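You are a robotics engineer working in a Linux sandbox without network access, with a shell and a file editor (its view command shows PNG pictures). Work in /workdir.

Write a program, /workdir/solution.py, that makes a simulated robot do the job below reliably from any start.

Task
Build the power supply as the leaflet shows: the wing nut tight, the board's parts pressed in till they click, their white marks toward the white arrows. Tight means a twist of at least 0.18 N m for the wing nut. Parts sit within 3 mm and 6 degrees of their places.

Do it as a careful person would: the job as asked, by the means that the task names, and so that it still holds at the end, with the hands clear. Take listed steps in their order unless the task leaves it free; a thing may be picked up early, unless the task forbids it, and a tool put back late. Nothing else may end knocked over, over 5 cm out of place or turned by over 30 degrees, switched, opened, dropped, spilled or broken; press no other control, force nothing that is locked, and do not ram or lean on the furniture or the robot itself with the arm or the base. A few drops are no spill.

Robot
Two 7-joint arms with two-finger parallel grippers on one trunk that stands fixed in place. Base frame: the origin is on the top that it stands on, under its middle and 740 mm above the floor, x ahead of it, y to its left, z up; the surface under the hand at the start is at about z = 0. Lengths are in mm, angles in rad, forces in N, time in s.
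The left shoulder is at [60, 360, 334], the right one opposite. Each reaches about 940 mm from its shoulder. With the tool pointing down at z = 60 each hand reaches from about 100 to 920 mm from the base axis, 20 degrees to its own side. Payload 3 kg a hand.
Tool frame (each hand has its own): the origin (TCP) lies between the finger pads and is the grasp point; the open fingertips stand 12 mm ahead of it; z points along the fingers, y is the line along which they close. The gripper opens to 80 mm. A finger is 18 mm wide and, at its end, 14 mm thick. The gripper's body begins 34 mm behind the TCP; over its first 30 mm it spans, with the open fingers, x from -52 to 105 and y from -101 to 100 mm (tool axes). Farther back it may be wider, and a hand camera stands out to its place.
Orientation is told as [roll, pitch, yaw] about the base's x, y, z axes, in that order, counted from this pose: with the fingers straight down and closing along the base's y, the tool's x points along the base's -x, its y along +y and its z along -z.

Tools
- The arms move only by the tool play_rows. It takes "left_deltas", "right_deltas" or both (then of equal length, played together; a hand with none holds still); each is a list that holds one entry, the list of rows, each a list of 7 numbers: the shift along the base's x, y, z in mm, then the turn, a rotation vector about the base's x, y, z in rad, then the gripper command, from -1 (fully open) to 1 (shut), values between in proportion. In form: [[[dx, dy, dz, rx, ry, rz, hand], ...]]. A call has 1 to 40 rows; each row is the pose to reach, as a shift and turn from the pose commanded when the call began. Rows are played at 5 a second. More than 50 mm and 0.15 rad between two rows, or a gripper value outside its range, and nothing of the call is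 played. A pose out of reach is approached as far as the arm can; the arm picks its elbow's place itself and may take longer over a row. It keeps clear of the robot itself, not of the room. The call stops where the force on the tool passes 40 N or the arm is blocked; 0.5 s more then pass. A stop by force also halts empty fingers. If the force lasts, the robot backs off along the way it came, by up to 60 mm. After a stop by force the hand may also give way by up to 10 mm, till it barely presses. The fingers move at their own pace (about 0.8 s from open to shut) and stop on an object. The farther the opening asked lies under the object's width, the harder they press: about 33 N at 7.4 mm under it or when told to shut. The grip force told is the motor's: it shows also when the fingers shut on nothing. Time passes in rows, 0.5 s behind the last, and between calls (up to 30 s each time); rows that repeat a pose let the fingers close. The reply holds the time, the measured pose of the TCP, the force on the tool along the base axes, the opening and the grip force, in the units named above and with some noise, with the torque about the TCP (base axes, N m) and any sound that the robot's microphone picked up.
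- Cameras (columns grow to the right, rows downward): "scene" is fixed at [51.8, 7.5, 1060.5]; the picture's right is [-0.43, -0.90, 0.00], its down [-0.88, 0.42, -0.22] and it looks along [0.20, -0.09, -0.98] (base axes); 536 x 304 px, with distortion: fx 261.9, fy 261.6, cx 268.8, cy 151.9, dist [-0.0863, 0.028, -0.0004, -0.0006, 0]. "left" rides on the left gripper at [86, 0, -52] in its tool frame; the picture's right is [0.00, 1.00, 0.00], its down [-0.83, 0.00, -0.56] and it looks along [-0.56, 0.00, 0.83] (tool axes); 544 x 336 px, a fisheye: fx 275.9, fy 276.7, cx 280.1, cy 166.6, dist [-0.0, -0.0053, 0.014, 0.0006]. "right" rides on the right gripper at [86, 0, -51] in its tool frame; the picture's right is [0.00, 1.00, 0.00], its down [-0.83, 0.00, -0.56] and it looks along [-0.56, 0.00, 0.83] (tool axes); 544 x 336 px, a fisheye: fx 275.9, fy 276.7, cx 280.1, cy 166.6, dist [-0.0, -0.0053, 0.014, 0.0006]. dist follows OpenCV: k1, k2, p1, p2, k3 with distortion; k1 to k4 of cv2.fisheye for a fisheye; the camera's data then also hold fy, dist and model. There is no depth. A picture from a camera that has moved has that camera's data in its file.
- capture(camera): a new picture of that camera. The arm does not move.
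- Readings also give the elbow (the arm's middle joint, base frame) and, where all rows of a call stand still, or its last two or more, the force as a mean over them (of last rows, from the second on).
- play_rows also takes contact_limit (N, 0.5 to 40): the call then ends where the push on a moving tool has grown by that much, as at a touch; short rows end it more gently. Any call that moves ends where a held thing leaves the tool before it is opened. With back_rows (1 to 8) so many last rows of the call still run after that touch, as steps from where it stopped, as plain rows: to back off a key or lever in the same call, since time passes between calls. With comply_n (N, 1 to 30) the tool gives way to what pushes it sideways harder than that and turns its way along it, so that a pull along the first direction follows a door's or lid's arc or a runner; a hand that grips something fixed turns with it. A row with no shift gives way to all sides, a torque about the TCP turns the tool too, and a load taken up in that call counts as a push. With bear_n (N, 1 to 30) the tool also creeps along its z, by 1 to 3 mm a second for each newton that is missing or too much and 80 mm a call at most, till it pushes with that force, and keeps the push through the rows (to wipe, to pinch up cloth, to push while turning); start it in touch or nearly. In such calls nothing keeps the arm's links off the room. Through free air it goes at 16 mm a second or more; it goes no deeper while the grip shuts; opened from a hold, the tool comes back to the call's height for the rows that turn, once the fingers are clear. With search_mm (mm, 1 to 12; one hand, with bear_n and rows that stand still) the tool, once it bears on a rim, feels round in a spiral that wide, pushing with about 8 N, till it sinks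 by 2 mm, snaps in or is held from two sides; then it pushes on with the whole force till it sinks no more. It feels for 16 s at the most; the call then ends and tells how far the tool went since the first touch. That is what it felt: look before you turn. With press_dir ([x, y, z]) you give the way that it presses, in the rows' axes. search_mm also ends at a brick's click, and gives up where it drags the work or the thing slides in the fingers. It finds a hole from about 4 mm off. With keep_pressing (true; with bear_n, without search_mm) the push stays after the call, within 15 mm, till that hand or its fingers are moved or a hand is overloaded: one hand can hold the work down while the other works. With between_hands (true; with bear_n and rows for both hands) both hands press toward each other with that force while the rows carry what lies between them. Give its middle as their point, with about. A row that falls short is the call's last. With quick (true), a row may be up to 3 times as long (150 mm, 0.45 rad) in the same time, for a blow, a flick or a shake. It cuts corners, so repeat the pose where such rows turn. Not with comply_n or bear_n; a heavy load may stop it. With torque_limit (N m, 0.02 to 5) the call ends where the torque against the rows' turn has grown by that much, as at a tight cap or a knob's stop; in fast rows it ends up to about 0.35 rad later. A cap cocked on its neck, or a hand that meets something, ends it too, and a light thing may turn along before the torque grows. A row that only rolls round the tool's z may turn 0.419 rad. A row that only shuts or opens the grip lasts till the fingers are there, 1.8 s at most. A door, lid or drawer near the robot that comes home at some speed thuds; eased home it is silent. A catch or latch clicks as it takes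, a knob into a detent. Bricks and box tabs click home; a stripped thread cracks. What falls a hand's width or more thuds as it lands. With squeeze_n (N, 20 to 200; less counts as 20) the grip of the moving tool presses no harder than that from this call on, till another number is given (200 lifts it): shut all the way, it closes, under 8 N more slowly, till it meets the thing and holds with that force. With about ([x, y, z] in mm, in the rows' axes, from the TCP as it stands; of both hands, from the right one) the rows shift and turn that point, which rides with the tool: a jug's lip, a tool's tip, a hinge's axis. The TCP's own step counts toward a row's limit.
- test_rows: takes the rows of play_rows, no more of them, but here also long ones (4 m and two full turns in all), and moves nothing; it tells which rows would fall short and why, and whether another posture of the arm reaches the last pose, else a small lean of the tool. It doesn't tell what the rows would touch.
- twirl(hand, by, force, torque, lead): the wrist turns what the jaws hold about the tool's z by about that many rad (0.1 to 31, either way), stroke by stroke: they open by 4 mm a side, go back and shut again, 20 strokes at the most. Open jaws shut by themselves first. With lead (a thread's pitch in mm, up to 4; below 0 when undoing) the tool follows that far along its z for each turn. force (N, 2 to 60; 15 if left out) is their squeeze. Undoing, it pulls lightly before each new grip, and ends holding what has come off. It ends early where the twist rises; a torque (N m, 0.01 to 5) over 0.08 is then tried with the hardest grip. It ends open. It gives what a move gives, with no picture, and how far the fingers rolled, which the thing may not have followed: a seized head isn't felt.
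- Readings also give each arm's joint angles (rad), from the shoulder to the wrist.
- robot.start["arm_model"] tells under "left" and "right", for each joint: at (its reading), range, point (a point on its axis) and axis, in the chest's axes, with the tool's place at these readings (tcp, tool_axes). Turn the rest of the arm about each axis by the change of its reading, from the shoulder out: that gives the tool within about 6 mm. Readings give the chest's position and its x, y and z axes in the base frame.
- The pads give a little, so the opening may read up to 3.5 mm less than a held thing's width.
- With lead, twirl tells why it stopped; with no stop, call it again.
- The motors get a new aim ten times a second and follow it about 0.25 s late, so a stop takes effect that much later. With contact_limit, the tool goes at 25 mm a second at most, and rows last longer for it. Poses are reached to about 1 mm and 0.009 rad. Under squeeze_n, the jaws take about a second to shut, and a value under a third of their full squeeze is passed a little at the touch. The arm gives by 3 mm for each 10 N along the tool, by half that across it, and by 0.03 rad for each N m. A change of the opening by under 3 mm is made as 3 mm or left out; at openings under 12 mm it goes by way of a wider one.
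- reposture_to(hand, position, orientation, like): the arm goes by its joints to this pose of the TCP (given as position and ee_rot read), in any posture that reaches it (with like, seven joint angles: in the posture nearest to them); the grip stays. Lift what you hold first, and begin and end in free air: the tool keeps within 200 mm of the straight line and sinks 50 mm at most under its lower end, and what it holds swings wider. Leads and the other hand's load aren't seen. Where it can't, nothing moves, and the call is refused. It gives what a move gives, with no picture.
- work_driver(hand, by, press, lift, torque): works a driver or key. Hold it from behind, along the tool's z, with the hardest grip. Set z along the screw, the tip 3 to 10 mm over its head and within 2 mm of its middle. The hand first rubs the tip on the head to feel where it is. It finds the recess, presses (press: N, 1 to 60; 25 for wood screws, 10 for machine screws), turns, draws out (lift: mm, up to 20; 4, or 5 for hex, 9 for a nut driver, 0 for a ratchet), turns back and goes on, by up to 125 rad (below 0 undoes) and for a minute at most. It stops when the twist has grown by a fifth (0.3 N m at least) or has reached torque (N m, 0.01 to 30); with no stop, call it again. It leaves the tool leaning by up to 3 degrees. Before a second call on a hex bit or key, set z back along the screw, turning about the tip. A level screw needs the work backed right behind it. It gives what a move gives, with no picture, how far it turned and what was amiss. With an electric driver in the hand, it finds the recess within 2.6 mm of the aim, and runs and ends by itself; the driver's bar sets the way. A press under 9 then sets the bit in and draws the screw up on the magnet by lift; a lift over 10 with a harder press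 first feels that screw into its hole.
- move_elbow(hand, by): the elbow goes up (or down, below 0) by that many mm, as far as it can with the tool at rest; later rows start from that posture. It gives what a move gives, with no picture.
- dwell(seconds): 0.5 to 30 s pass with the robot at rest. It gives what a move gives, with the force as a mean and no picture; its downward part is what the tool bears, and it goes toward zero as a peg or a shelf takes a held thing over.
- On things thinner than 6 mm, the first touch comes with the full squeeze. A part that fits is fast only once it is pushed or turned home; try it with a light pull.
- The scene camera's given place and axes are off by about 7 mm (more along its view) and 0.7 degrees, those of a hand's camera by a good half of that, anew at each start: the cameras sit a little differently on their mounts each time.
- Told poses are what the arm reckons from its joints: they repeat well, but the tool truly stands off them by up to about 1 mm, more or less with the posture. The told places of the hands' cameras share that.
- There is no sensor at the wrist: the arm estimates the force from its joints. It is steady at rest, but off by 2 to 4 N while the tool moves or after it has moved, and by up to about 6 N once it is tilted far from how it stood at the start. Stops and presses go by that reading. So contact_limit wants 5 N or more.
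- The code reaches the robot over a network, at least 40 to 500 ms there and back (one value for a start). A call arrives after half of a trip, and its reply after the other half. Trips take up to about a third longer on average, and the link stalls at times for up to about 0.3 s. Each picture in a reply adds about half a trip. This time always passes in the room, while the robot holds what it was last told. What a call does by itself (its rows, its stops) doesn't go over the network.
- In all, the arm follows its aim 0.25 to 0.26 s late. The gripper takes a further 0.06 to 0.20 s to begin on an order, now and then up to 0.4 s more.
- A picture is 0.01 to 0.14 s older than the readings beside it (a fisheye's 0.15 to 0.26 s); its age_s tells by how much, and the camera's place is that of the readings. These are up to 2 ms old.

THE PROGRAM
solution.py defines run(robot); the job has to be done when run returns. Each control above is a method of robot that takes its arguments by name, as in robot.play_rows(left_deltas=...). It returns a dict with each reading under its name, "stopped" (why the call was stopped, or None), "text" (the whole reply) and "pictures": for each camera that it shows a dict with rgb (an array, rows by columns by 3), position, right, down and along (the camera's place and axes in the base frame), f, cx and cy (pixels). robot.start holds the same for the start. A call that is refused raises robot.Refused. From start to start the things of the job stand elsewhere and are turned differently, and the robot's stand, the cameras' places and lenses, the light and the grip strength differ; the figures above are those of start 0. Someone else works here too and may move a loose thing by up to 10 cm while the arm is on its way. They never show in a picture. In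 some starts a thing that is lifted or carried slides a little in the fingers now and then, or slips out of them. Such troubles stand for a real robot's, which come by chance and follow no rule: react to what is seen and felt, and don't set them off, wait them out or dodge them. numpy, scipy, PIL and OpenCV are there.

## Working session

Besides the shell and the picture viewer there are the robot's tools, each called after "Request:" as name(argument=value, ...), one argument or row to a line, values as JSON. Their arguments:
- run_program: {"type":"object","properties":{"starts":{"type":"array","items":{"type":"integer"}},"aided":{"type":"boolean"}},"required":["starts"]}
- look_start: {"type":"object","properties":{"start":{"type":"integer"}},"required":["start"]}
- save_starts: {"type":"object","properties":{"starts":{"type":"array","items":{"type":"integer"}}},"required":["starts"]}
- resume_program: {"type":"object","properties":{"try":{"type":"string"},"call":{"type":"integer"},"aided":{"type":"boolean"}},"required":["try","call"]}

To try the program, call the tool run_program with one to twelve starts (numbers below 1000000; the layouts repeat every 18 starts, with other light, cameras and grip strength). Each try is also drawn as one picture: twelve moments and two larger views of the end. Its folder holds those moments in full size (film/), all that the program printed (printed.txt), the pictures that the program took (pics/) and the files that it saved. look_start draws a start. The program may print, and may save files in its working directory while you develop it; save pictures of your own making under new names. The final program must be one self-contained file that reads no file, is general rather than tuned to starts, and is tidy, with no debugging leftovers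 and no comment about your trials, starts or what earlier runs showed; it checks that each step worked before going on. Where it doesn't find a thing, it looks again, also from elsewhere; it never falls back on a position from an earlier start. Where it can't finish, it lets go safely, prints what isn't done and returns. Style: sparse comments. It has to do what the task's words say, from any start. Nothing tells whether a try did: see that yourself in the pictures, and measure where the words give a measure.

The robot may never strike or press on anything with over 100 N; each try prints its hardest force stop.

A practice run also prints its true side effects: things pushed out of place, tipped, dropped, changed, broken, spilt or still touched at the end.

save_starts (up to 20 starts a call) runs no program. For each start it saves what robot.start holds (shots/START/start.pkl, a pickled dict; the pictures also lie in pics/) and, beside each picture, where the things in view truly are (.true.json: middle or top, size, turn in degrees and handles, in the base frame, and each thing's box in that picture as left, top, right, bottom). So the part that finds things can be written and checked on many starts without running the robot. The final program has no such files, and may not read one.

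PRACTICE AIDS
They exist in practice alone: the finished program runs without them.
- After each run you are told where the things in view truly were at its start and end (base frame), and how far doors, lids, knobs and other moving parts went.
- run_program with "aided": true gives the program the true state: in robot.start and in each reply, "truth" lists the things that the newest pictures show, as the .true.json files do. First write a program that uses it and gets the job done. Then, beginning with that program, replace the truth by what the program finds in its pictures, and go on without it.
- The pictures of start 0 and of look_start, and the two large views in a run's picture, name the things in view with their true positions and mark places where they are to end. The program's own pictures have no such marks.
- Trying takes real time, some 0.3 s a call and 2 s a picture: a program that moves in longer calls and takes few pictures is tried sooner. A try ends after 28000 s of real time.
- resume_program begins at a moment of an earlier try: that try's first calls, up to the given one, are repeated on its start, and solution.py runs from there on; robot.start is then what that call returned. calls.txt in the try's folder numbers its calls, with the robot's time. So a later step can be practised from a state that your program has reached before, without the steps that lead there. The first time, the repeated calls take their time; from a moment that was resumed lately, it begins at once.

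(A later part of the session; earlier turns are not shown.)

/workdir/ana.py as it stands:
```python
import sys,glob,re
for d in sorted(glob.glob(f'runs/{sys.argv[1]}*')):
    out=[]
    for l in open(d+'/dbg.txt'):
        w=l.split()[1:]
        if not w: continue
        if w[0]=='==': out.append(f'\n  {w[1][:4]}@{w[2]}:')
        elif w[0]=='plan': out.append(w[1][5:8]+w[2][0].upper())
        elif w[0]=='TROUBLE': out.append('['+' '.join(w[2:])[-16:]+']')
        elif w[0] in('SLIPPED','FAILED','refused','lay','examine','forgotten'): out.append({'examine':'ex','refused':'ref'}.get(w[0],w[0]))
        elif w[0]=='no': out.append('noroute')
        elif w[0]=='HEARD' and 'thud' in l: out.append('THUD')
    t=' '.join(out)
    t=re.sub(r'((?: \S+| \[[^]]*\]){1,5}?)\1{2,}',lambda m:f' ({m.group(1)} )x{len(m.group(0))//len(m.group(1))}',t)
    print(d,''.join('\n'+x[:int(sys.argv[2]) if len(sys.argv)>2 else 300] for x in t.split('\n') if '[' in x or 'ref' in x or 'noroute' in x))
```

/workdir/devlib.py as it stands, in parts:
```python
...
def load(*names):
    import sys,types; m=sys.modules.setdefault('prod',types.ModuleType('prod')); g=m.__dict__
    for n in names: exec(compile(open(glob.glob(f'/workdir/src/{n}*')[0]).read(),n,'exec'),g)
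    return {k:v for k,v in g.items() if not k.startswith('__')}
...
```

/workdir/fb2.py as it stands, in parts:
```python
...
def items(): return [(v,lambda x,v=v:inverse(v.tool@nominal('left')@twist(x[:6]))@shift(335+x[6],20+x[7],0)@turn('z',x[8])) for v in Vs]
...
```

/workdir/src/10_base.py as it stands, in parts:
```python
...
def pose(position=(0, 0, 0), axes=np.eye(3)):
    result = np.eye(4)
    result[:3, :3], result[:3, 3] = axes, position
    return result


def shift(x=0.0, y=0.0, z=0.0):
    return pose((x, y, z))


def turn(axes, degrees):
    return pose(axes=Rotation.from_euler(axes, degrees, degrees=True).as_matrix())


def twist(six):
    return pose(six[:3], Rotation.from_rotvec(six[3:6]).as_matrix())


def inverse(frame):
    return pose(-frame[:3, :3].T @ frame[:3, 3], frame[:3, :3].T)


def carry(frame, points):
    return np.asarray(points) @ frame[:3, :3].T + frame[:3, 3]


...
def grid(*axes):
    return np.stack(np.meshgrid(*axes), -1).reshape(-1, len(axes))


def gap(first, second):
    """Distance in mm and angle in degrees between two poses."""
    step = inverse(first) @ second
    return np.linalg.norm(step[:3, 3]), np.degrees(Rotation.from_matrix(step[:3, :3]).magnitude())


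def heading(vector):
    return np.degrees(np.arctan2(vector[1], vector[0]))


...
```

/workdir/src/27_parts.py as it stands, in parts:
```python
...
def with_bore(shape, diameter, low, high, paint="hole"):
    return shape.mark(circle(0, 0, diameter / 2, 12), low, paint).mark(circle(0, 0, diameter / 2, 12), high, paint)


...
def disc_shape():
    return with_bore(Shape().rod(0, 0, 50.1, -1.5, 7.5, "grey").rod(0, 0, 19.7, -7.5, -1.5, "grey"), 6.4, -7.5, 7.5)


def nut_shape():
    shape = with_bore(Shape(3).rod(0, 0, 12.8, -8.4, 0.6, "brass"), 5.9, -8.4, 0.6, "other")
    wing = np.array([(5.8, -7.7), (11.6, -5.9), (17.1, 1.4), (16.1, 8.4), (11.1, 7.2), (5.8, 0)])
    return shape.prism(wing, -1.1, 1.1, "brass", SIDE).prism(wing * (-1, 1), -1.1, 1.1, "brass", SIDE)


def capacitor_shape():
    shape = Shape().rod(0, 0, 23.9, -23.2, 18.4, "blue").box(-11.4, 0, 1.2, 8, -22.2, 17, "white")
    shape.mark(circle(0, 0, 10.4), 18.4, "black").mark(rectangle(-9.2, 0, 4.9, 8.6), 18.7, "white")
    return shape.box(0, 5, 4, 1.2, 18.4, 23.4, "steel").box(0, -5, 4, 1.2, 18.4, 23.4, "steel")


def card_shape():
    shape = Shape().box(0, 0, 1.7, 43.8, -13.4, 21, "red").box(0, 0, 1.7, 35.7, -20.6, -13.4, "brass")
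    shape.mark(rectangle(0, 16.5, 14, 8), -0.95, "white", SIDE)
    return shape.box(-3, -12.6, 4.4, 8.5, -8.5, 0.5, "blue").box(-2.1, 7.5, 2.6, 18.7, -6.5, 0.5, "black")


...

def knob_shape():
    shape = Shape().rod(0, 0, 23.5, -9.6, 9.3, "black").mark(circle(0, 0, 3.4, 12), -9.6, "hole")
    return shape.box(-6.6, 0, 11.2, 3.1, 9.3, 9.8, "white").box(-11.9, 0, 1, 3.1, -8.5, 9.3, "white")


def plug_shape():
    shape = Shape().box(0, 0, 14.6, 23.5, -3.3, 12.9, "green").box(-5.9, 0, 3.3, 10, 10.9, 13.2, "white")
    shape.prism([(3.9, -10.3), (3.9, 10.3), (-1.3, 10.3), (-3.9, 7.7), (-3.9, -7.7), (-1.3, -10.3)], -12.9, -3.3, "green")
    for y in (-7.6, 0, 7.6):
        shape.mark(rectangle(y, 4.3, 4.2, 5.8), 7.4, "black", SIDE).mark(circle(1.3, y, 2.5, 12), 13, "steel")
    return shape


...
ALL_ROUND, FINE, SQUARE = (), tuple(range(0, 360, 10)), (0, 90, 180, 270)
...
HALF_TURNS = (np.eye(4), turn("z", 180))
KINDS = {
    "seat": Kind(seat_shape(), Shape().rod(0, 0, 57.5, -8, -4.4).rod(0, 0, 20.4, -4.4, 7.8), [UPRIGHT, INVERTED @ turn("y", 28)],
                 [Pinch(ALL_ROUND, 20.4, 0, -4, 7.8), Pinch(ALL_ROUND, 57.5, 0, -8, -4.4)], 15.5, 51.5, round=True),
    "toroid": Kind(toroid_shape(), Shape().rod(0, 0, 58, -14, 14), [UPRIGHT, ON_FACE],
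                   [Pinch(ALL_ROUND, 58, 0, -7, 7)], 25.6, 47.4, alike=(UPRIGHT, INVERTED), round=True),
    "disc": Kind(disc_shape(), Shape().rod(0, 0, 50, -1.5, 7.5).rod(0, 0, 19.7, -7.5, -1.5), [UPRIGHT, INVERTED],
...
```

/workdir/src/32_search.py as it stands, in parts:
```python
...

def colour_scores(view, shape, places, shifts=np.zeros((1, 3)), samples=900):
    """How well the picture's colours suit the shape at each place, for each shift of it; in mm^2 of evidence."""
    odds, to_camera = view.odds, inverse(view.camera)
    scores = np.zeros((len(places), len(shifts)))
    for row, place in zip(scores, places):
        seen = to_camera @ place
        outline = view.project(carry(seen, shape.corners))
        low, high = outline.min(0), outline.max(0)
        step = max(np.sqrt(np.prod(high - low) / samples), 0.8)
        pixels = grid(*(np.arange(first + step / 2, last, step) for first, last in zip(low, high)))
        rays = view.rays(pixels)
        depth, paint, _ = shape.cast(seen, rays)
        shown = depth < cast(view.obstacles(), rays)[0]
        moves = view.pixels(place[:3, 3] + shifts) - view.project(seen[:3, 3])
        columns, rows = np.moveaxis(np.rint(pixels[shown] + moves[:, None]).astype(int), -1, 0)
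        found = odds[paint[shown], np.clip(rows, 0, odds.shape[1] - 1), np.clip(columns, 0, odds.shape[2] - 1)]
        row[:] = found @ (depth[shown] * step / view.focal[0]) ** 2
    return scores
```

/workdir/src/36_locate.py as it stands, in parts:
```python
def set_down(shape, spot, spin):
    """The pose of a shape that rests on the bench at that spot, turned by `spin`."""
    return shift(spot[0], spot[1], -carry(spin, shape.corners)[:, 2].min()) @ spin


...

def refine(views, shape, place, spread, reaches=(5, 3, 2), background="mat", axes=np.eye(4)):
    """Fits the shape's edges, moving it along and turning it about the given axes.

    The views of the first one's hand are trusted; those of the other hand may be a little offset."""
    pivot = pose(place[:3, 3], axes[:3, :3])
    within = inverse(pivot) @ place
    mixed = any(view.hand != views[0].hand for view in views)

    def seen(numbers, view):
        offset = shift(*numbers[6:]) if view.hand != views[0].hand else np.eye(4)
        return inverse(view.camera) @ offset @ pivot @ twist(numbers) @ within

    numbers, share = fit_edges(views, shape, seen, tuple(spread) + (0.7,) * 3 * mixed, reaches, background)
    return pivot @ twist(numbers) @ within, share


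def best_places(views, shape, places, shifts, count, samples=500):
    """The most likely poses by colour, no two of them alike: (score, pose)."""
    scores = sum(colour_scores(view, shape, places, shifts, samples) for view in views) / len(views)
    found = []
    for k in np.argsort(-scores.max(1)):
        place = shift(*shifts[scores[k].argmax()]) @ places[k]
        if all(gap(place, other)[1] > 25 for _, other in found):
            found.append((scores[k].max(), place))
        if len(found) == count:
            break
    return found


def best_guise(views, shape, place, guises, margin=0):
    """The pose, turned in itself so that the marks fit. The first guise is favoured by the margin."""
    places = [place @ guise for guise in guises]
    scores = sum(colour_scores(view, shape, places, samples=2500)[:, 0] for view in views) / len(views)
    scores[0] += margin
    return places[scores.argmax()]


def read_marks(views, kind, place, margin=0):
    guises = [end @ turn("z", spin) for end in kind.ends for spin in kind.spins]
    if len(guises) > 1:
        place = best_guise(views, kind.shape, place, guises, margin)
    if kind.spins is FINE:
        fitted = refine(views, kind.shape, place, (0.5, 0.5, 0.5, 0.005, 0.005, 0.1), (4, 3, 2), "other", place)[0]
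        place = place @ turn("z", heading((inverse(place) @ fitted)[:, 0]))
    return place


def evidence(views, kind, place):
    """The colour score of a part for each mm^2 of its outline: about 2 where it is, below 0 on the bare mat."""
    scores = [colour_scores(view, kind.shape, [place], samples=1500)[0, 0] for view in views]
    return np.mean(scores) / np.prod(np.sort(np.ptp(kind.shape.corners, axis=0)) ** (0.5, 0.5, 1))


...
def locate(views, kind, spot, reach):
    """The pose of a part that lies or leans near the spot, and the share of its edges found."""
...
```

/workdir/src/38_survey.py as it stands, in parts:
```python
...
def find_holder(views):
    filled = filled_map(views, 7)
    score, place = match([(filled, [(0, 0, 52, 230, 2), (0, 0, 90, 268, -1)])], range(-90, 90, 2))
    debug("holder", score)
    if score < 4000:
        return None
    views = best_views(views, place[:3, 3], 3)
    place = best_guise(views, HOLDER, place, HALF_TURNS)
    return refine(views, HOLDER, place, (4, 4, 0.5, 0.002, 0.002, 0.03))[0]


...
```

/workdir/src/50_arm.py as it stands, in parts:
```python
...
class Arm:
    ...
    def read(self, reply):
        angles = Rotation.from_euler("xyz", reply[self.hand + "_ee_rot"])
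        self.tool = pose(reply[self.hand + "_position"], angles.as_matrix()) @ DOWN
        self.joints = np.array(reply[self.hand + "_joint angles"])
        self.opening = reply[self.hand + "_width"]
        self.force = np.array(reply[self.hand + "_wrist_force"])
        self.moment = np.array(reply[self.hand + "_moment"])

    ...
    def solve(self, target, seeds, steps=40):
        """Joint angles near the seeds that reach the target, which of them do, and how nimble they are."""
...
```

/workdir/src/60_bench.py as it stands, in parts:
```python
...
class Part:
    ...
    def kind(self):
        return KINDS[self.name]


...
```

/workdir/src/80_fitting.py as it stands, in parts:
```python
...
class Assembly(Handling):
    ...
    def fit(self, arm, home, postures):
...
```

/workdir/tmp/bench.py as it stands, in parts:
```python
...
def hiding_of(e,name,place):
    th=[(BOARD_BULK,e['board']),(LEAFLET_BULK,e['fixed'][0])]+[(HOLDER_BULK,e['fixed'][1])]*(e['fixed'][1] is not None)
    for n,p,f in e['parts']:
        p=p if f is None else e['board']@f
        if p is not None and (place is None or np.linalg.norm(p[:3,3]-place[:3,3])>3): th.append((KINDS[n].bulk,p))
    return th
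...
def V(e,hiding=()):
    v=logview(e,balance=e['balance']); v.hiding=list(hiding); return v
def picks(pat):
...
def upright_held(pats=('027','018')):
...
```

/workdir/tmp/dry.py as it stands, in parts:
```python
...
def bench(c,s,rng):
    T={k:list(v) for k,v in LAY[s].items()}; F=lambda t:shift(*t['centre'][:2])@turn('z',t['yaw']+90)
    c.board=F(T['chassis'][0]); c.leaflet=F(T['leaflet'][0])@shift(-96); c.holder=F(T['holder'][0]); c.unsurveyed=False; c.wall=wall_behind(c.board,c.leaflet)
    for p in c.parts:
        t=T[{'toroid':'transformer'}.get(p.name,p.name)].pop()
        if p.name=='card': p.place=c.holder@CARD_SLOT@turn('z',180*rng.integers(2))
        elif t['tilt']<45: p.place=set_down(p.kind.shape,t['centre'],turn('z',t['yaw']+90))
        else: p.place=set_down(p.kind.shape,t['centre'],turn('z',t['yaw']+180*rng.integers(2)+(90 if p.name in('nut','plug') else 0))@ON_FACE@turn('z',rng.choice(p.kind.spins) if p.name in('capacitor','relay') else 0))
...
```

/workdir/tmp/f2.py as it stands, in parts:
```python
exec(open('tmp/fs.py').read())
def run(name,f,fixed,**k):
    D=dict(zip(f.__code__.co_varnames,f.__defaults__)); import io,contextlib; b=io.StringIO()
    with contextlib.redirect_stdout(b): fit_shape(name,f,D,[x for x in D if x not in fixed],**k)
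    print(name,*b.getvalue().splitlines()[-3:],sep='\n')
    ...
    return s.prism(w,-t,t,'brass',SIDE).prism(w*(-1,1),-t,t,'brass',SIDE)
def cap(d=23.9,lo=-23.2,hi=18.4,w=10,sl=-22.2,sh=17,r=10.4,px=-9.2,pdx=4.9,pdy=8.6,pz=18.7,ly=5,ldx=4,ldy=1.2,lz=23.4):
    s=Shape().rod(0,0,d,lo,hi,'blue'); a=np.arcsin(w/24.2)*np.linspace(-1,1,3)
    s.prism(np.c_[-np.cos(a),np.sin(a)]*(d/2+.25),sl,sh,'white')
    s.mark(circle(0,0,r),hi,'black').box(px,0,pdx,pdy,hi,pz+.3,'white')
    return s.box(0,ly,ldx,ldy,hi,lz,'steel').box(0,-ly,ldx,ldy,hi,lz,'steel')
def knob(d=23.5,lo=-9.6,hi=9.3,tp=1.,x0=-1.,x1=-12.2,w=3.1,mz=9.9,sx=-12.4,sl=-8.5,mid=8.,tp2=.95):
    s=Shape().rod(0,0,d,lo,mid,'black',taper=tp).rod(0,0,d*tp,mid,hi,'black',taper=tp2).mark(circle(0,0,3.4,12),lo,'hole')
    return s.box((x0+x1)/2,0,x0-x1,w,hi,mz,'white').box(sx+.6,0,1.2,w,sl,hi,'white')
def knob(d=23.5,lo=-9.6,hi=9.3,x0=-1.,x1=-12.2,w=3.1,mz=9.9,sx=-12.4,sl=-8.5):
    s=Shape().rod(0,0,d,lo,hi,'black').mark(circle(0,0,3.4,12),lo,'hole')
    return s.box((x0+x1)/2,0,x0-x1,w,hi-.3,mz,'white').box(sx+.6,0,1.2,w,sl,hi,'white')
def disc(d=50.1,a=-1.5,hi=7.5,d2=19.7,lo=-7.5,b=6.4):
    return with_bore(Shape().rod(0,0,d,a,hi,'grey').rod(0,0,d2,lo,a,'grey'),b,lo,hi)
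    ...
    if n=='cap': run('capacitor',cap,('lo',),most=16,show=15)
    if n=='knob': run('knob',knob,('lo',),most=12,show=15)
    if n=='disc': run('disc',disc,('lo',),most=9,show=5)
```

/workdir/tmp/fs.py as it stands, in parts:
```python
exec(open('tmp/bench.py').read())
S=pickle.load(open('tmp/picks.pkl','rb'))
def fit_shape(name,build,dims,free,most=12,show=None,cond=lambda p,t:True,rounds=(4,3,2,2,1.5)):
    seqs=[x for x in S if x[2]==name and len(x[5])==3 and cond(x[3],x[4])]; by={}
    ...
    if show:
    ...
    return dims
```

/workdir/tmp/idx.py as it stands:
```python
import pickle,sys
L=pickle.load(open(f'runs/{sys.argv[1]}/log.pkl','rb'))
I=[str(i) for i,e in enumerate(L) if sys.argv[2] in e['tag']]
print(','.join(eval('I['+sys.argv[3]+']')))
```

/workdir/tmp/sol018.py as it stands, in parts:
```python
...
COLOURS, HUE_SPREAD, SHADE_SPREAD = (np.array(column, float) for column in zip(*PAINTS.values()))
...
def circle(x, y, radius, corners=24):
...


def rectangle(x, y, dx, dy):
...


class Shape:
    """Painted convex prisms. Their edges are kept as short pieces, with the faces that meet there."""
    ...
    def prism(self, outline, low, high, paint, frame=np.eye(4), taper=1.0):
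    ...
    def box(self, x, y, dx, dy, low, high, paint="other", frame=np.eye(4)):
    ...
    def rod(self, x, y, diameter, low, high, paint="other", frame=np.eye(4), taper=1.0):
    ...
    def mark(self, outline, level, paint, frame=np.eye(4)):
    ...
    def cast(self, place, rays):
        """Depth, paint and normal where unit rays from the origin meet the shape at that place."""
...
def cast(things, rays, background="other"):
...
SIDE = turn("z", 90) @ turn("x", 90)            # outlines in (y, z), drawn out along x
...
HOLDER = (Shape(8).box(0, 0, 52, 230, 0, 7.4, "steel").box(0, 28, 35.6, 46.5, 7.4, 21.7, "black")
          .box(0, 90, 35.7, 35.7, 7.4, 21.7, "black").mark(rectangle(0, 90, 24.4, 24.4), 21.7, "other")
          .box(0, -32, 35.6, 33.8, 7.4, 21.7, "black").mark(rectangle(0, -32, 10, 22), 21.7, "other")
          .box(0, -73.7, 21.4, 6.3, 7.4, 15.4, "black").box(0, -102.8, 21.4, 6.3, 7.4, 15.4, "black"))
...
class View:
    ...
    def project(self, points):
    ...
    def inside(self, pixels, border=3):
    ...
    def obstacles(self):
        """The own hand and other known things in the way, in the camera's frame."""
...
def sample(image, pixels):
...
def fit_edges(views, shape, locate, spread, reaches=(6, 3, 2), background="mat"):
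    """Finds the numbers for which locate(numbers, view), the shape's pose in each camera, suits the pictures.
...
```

```bash
cd /workdir && python - <<'E'
p='src/27_parts.py'; s=open(p).read()
i=s.index("def nut_shape"); j=s.index("def card_shape")
s=s[:i]+'''def nut_shape():
    shape = with_bore(Shape(3).rod(0, 0, 13.6, -8.4, 0.6, "brass"), 6.7, -8.4, 0.6, "other")
    wing = np.array([(5.8, -8.1), (11, -6.2), (17, 0.5), (16.8, 6.9), (12.2, 8.5), (5.8, 0.9)])
    return shape.prism(wing, -1.45, 1.45, "brass", SIDE).prism(wing * (-1, 1), -1.45, 1.45, "brass", SIDE)


def capacitor_shape():
    shape = Shape().rod(0, 0, 24.4, -23.2, 18.2, "blue").prism([(-11.4, 5), (-12.5, 0), (-11.4, -5)], -22, 16.2, "white")
    shape.mark(circle(0, 0, 11.2), 18.2, "black").mark(rectangle(-9.05, 0, 5, 9.1), 18.5, "white")
    return shape.box(0, 5.1, 4.3, 0.6, 18.2, 23.4, "steel").box(0, -5.1, 4.3, 0.6, 18.2, 23.4, "steel")


'''+s[j:]
s=s.replace('rod(0, 0, 50.1, -1.5, 7.5, "grey").rod(0, 0, 19.7, -7.5, -1.5, "grey"), 6.4','rod(0, 0, 49.8, -1, 7.5, "grey").rod(0, 0, 19.7, -7.5, -1, "grey"), 6.4')
open(p,'w').write(s)
p='src/32_search.py'; s=open(p).read()
i=s.index("def colour_scores")
s=s[:i]+'''def pixels_over(view, shape, place, samples):
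    """A grid of about that many pixels over the shape, and its pitch."""
    outline = view.pixels(carry(place, shape.corners))
    low, high = outline.min(0), outline.max(0)
    step = max(np.sqrt(np.prod(high - low) / samples), 0.8)
    return grid(*(np.arange(first + step / 2, last, step) for first, last in zip(low, high))), step


def colour_scores(view, shape, places, shifts=np.zeros((1, 3)), samples=900):
    """How well the picture's colours suit the shape at each place, for each shift of it; in mm^2 of evidence."""
    odds, to_camera = view.odds, inverse(view.camera)
    scores = np.zeros((len(places), len(shifts)))
    for row, place in zip(scores, places):
        seen, (pixels, step) = to_camera @ place, pixels_over(view, shape, place, samples)
        rays = view.rays(pixels)
        depth, paint, _ = shape.cast(seen, rays)
        shown = depth < cast(view.obstacles(), rays)[0]
        moves = view.pixels(place[:3, 3] + shifts) - view.project(seen[:3, 3])
        columns, rows = np.moveaxis(np.rint(pixels[shown] + moves[:, None]).astype(int), -1, 0)
        found = odds[paint[shown], np.clip(rows, 0, odds.shape[1] - 1), np.clip(columns, 0, odds.shape[2] - 1)]
        row[:] = found @ (depth[shown] * step / view.focal[0]) ** 2
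    return scores


def pattern_misfits(view, shape, places):
    """How badly the shape's paints suit the picture at places that share one outline, with light and shade fitted; in mm^2."""
    pixels, step = pixels_over(view, shape, places[0], 2500)
    pixels = pixels[view.inside(pixels)]
    rays = view.rays(pixels)
    depth, paint, normal = map(np.array, zip(*(shape.cast(inverse(view.camera) @ place, rays) for place in places)))
    shown = np.all(depth < cast(view.obstacles(), rays)[0], 0)
    if shown.sum() < 20:
        return np.zeros(len(places))
    excess = np.log(np.maximum(sample(view.rgb, pixels[shown]), 0) + 6) - np.log(COLOURS[paint[:, shown]] + 6)
    light, trust = np.dstack([np.ones(excess.shape[:2]), normal[:, shown]]), np.ones(excess.shape[:2])
    for _ in range(3):
        weighted = light.transpose(0, 2, 1) * trust[:, None]
        gain = light @ np.linalg.solve(weighted @ light + np.diag([0.1, 20, 20, 20]), weighted @ excess.mean(2, keepdims=True))
        trust = 1 / (1 + 2 * np.mean((excess - gain) ** 2, 2))
    return -np.log(trust) @ (depth[0, shown] * step / view.focal[0]) ** 2

'''
open(p,'w').write(s)
p='src/36_locate.py'; s=open(p).read()
i=s.index("def best_guise"); j=s.index("def evidence")
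s=s[:i]+'''def best_guise(views, shape, place, guises, margin=0):
    """The pose, turned in itself so that the marks fit. The first guise is favoured by the margin."""
    places = [place @ guise for guise in guises]
    misfits = sum(pattern_misfits(view, shape, places) for view in views)
    misfits[0] -= margin
    return places[misfits.argmin()]


def read_marks(views, kind, place, margin=0):
    guises = [end @ turn("z", spin) for end in kind.ends for spin in kind.spins]
    if len(guises) > 1:
        place = best_guise(views, kind.shape, place, guises, margin)
    if kind.spins is FINE:
        fitted = refine(views, kind.shape, place, (0.5, 0.5, 0.5, 0.005, 0.005, 0.1), (4, 3, 2), "other", place)[0]
        place = place @ turn("z", heading((inverse(place) @ fitted)[:, 0]))
    return place


'''+s[j:]
open(p,'w').write(s)
p='src/38_survey.py'; s=open(p).read()
s=s.replace("""    place = best_guise(views, HOLDER, place, HALF_TURNS)
""","""    place = max((place @ turned for turned in HALF_TURNS),
                key=lambda each: sum(colour_scores(view, HOLDER, [each], samples=2500)[0, 0] for view in views))
""")
open(p,'w').write(s)
E
cat > tmp/b7.py <<'E'
exec(open('tmp/fs.py').read())
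import time
def rep(k,P,Vs):
    G=[end@turn('z',a) for end in k.ends for a in k.spins]; m=sum(pattern_misfits(v,k.shape,[P@g for g in G]) for v in Vs); b=m.argmin(); n=len(k.spins)
    far=[j for j in range(len(G)) if gap(G[j],G[b])[1]>25]
    return f"{'INV' if b>=n else ''}{(k.spins[b%n]+180)%360-180}({(m[far].min()-m[b]):.0f})"
out={}
for s,i,n,p,t,seq,ins in S:
    k=KINDS[n]
    if len(k.spins)<2: continue
    if n=='knob' and t['tilt']<5: p=set_down(k.shape,p[:2,3],turn('z',t['yaw']+90))
    out.setdefault(n,[]).append(f"{s}/{i}:"+rep(k,p,[V(e,hiding_of(e,n,p)) for e in ins])+rep(k,p,[V(e,hiding_of(e,n,p)) for e in seq]))
for d,i,e,name,P,t in upright_held(): out.setdefault('held',[]).append(f"{name[0]}{(heading(P[:,0])-heading(e['tool'][:,0])+180)%360-180:.0f}:"+rep(KINDS[name],P,[V(e)]))
for n,o in out.items(): print(n,*o)
E
python tmp/b7.py
```

```text
capacitor 0/327:0(40)0(21) 0/332:0(23)INV-10(1) 0/340:0(85)0(76) 0/354:100(3)INV-140(0) 0/360:0(113)-10(21) 0/381:0(16)0(0) 11/108:40(3)110(2) 11/122:0(51)-10(1) 2/114:-110(14)160(25) 2/130:0(93)-10(22) 3/78:-10(65)0(17) 3/86:0(218)0(322) 3/105:10(30)140(1) 5/61:0(83)-10(0) 5/77:60(51)20(0) 5/81:70(67)20(0) 5/85:50(53)10(0) 5/89:70(66)20(0) 5/93:80(66)20(0) 5/97:70(55)20(0) 5/100:60(35)50(21) 5/118:0(137)-160(0) 5/124:INV20(0)-70(2) 8/653:INV10(0)INV-40(12) 8/655:INV20(0)INV170(2) 8/659:-180(2)INV-20(22) 8/663:-20(1)INV-10(0) 8/675:INV10(0)INV-30(1) 8/678:0(40)INV10(8) 8/680:20(15)INV-30(2) 8/696:0(4)10(29) 3/121:0(136)-160(0) 5/135:0(72)0(0) 5/153:-10(3)60(11) 5/156:-60(2)10(32) 5/162:0(113)-160(0)
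card 0/398:0(218)0(0) 11/138:0(476)0(0) 2/144:0(466)0(12) 2/147:0(413)0(771) 3/119:0(232)0(892) 5/138:0(372)0(16) 8/710:0(248)-180(4) 3/135:0(21)0(845) 5/180:0(406)0(620)
relay 0/430:0(46)0(2) 11/210:0(69)0(8) 2/262:0(2)-90(3) 3/240:0(133)-90(0) 5/270:0(116)-90(20) 8/763:0(25)-90(30) 3/272:0(127)-90(4) 5/290:0(113)-90(22)
knob 0/446:0(145)0(196) 0/454:0(21)0(142) 11/224:0(134)0(207) 11/230:0(139)0(64) 11/236:0(142)0(49) 11/242:0(144)0(60) 11/248:0(132)0(149) 2/276:INV10(0)-20(152) 3/264:0(29)0(139) 5/284:0(101)0(129) 5/290:0(134)10(165) 8/777:0(142)0(130) 3/286:0(121)0(142) 5/304:0(119)10(156) 5/310:0(114)10(130)
plug 11/257:0(118)0(144) 11/263:0(127)0(58) 2/349:0(0)0(56) 3/273:0(96)0(168) 5/299:0(91)0(32) 8/798:0(43)-180(2) 3/295:0(94)0(43) 5/329:0(90)-180(1)
held c95:0(46) c153:0(134) c-29:0(6) c-58:10(10) k-144:0(85) k1:0(5) k-27:10(2) k-16:10(1) k99:-10(32) k100:-10(37) c180:0(135) c63:-20(27) k-134:0(57) k52:10(20) c-119:0(76) c-119:0(52) c-129:0(91) k-0:0(26) k20:0(26) c-60:10(12) c168:0(92) k-87:0(51) k-112:20(35) k-111:10(27) c10:0(5) k-123:10(7) c-62:20(8) k-1:0(27) k-0:0(34) c-60:10(11) c-99:10(20) k-65:10(62) k-130:0(14)
```

```bash
cd /workdir && python - <<'E'
p='src/36_locate.py'; s=open(p).read()
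i=s.index("def refine"); j=s.index("def best_places")
s=s[:i]+'''def refine(views, shape, place, spread, reaches=(5, 3, 2), background="mat", axes=np.eye(4)):
    """Fits the shape's edges, moving it along and turning it about the given axes.

    Blur makes things look a little larger or smaller, so their size is fitted too. The views of the first one's hand
    are trusted; those of the other hand may be a little offset."""
    pivot = pose(place[:3, 3], axes[:3, :3])
    within = inverse(pivot) @ place
    mixed = any(view.hand != views[0].hand for view in views)

    def seen(numbers, view):
        offset = shift(*numbers[7:]) if view.hand != views[0].hand else np.eye(4)
        result = inverse(view.camera) @ offset @ pivot @ twist(numbers) @ within
        return shift(*result[:3, 3] * numbers[6]) @ result

    spread = (*spread, 0.8 / np.linalg.norm(np.ptp(shape.corners, axis=0))) + (0.7,) * 3 * mixed
    numbers, share = fit_edges(views, shape, seen, spread, reaches, background)
    return pivot @ twist(numbers) @ within, share


'''+s[j:]
open(p,'w').write(s)
E
cat > tmp/b8.py <<'E'
exec(open('tmp/fs.py').read())
import collections; cnt=collections.Counter(); N=[]
for j,(s,i,n,p,t,seq,ins) in enumerate(S):
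    cnt[n,s]+=1
    if n in sys.argv[1] and cnt[n,s]<=4:
        k=KINDS[n]; Vs=[V(e,hiding_of(e,n,p)) for e in ins]; q,sh=locate(Vs,k,p[:3,3],9)
        N.append((s,i,n,q,t,seq,ins))
pickle.dump(N,open(f'tmp/picks_{sys.argv[2]}.pkl','wb'))
E
(OMP_NUM_THREADS=1 python tmp/b8.py knob,relay,plug,sink,fuse a & OMP_NUM_THREADS=1 python tmp/b8.py capacitor,nut b; wait)
python - <<'E'
import pickle
S=pickle.load(open('/workdir/tmp/picks.pkl','rb'))
N=[x for x in S if x[2] in('seat','toroid','disc','card')]+pickle.load(open('/workdir/tmp/picks_a.pkl','rb'))+pickle.load(open('/workdir/tmp/picks_b.pkl','rb'))
pickle.dump(N,open('/workdir/tmp/picks.pkl','wb'))
E
python - <<'E'
s=open('/workdir/tmp/f2.py').read()
i=s.rindex("def knob"); j=s.index("def disc")
s=s[:i]+'''def knob(d=23.7,lo=-9.6,hi=9.4,mid=8.2,tp=.9,x0=-1.,x1=-12.3,w=3.,mz=9.9,sx=-12.4,sl=-8.):
    s=Shape().rod(0,0,d,lo,mid,'black').rod(0,0,d,mid,hi,'black',taper=tp).mark(circle(0,0,3.4,12),lo,'hole')
    return s.box((x0+x1)/2,0,x0-x1,w,hi-.3,mz,'white').box(sx+.6,0,1.2,w,sl,hi,'white')
'''+s[j:]
s=s.replace("run('knob',knob,('lo',)","run('knob',knob,('lo','tp')").replace("ldy=1.2","ldy=.6").replace("d=23.9,lo","d=24.4,lo")
open('/workdir/tmp/f2.py','w').write(s)
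E
python tmp/f2.py cap; python tmp/f2.py knob; python -c "
import pickle;L=pickle.load(open('tmp/layouts.pkl','rb'));print({k:v[0]['size'] for k,v in L[0].items()})"
```

```text
capacitor
rms 0.449 share 0.67 4964
d=24.46, hi=18.14, w=9.93, sl=-22.07, sh=16.20, r=11.59, px=-8.78, pdx=5.21, pdy=9.11(±0.2), pz=18.06, ly=5.20, ldx=3.68, ldy=0.19, lz=23.28
z [-0.5  0.2  0.6  0.1 -0.2 -1.4 -0.1  0.   0.3 -0.8 -0.3 -1.3 -1.2]
knob
rms 0.354 share 0.78 5495
d=23.74, hi=9.74, mid=7.99, x0=-0.81, x1=-12.46, w=2.99, mz=9.92, sx=-12.40, sl=-6.08(±0.2)
z [-0.6  0.6 -0.   0.6  0.9  0.5 -1.9  0.2 -0.2  0.6  0.3  1.6]
{'seat': [58.0, 58.0, 16.0], 'transformer': [58.0, 58.0, 28.0], 'disc': [50.0, 50.0, 15.0], 'nut': [34.0, 14.0, 17.0], 'capacitor': [25.0, 25.0, 47.0], 'card': [44.0, 6.0, 42.0], 'sink': [30.0, 21.0, 30.0], 'fuse': [38.0, 10.0, 10.0], 'relay': [28.0, 28.0, 36.0], 'knob': [24.0, 24.0, 20.0], 'plug': [24.0, 15.0, 26.0], 'leaflet': [420.0, 193.0, 265.0], 'holder': [230.0, 52.0, 22.0], 'chassis': [320.0, 150.0, 59.0]}
```

View /workdir/tmp/a.png

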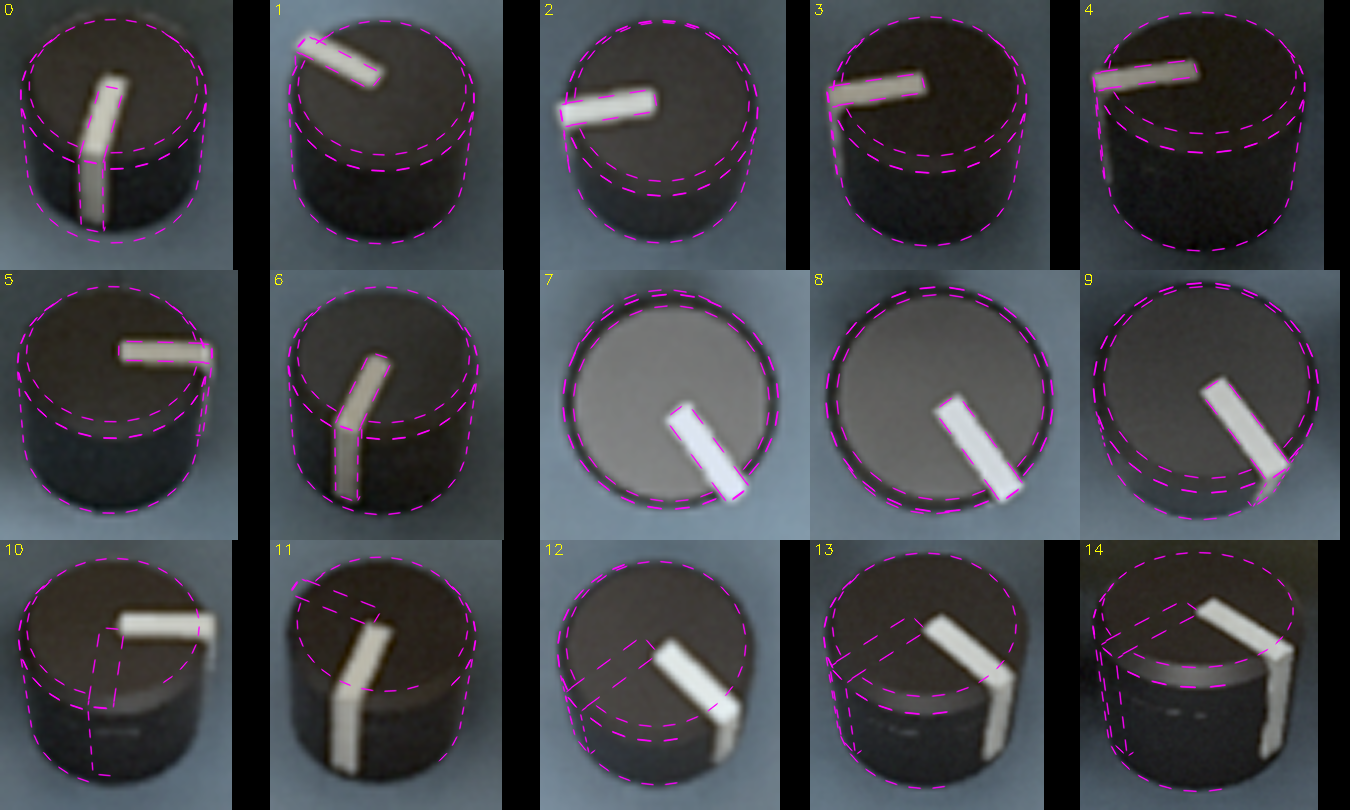

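```bash
cd /workdir && python - <<'E'
p='src/27_parts.py'; s=open(p).read()
i=s.index("def knob_shape"); j=s.index("def plug_shape")
s=s[:i]+'''def knob_shape():
    shape = Shape().rod(0, 0, 23.7, -9.6, 8, "black").rod(0, 0, 23.7, 8, 9.7, "black", taper=0.9)
    shape.mark(circle(0, 0, 3.4, 12), -9.6, "hole")
    return shape.box(-6.65, 0, 11.6, 3, 9.4, 9.95, "white").box(-11.8, 0, 1.2, 3, -6.1, 9.7, "white")


'''+s[j:]
s=s.replace('mark(circle(0, 0, 11.2), 18.2, "black").mark(rectangle(-9.05, 0, 5, 9.1), 18.5, "white")','mark(circle(0, 0, 11.4), 18.2, "black").mark(rectangle(-8.9, 0, 5.1, 9.1), 18.4, "white")').replace("5.1, 4.3, 0.6","5.15, 4, 0.5")
open(p,'w').write(s)
p='tmp/bench.py'; s=open(p).read()
s=s.replace("(place is None or np.linalg.norm(p[:3,3]-place[:3,3])>3)","(n!=name or np.linalg.norm(p[:3,3]-place[:3,3])>35)")
open(p,'w').write(s)
E
for s in 3 5; do sed -n '/== sink/,/== fuse/p' runs/027_start$s/dbg.txt | grep "inspect\|close_in" | cut -c1-150 | head -7; done
python show.py 027_start3 $(python tmp/idx.py 027_start3 sink :14) 65; cp tmp/a.png tmp/b.png; python show.py 027_start5 $(python tmp/idx.py 027_start5 sink :16) 65; python -c "
import cv2,numpy as np
a,b=cv2.imread('tmp/a.png'),cv2.imread('tmp/b.png'); cv2.imwrite('tmp/a.png',cv2.resize(np.hstack([b,a]),None,fx=.68,fy=.68,interpolation=cv2.INTER_AREA))"
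```

```text
  . inspect sink 2 0.4 2.8 [478.78 -36.46  12.47] 77.31 (array([31.78,  7.54,  1.47]), 81.0, 90)
  . inspect sink 2 0.38 2.15 [441.5  -46.29  18.6 ] 89.24 (array([-5.5 , -2.29,  7.6 ]), 81.0, 90)
  . inspect sink 2 0.5 2.29 [438.19 -46.71  21.72] 125.86 (array([-8.81, -2.71, 10.72]), 81.0, 90)
  . inspect sink 2 0.49 2.5 [423.82 -36.87  12.  ] 75.95 (array([-23.18,   7.13,   1.  ]), 81.0, 90)
  . close_in 28 0.31 0.82 [-0.27 -0.5   1.26  1.2  -0.06  0.26] (array([-21.86,   7.55,   0.97]), 81.0, 90)
  . inspect sink 2 0.52 2.82 [422.42 -34.88  15.33] 109.53 (array([-24.58,   9.12,   4.33]), 81.0, 90)
  . close_in 28 0.31 1.47 [ 0.87  0.25  2.48  0.11  0.31 -0.05] (array([-27.17,   9.61,   4.23]), 81.0, 90)
  . inspect sink 2 0.49 1.89 [ 470.88 -229.46   13.32] 102.41 (array([ 3.88, -1.46,  2.32]), 105.0, 90)
  . close_in 28 0.36 2.5 [-0.25  0.83 -0.86 -0.31 -0.22  0.13] (array([ 2.93, -0.69,  2.34]), 105.0, 90)
  . close_in 0 0.36 1.79 [ 0.4   0.1  -1.32  0.76  0.16  0.21] (array([ 1.57, -0.92,  2.23]), 105.0, 90)
  . close_in None 0.38 1.38 [ 0.14 -1.06 -0.06 -1.25 -1.02 -0.64] (array([ 1.67, -1.92,  2.61]), 105.0, 90)
  . inspect sink 2 0.42 2.19 [191.51  59.88  10.51] 89.97 (array([-1.49,  4.88, -0.49]), -136.0, 90)
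  . inspect sink 2 0.42 2.13 [191.72  61.76  10.72] 90.27 (array([-1.28,  6.76, -0.28]), -136.0, 90)
  . inspect sink 2 0.37 2.1 [192.36  61.03  10.45] 90.02 (array([-0.64,  6.03, -0.55]), -136.0, 90)
```

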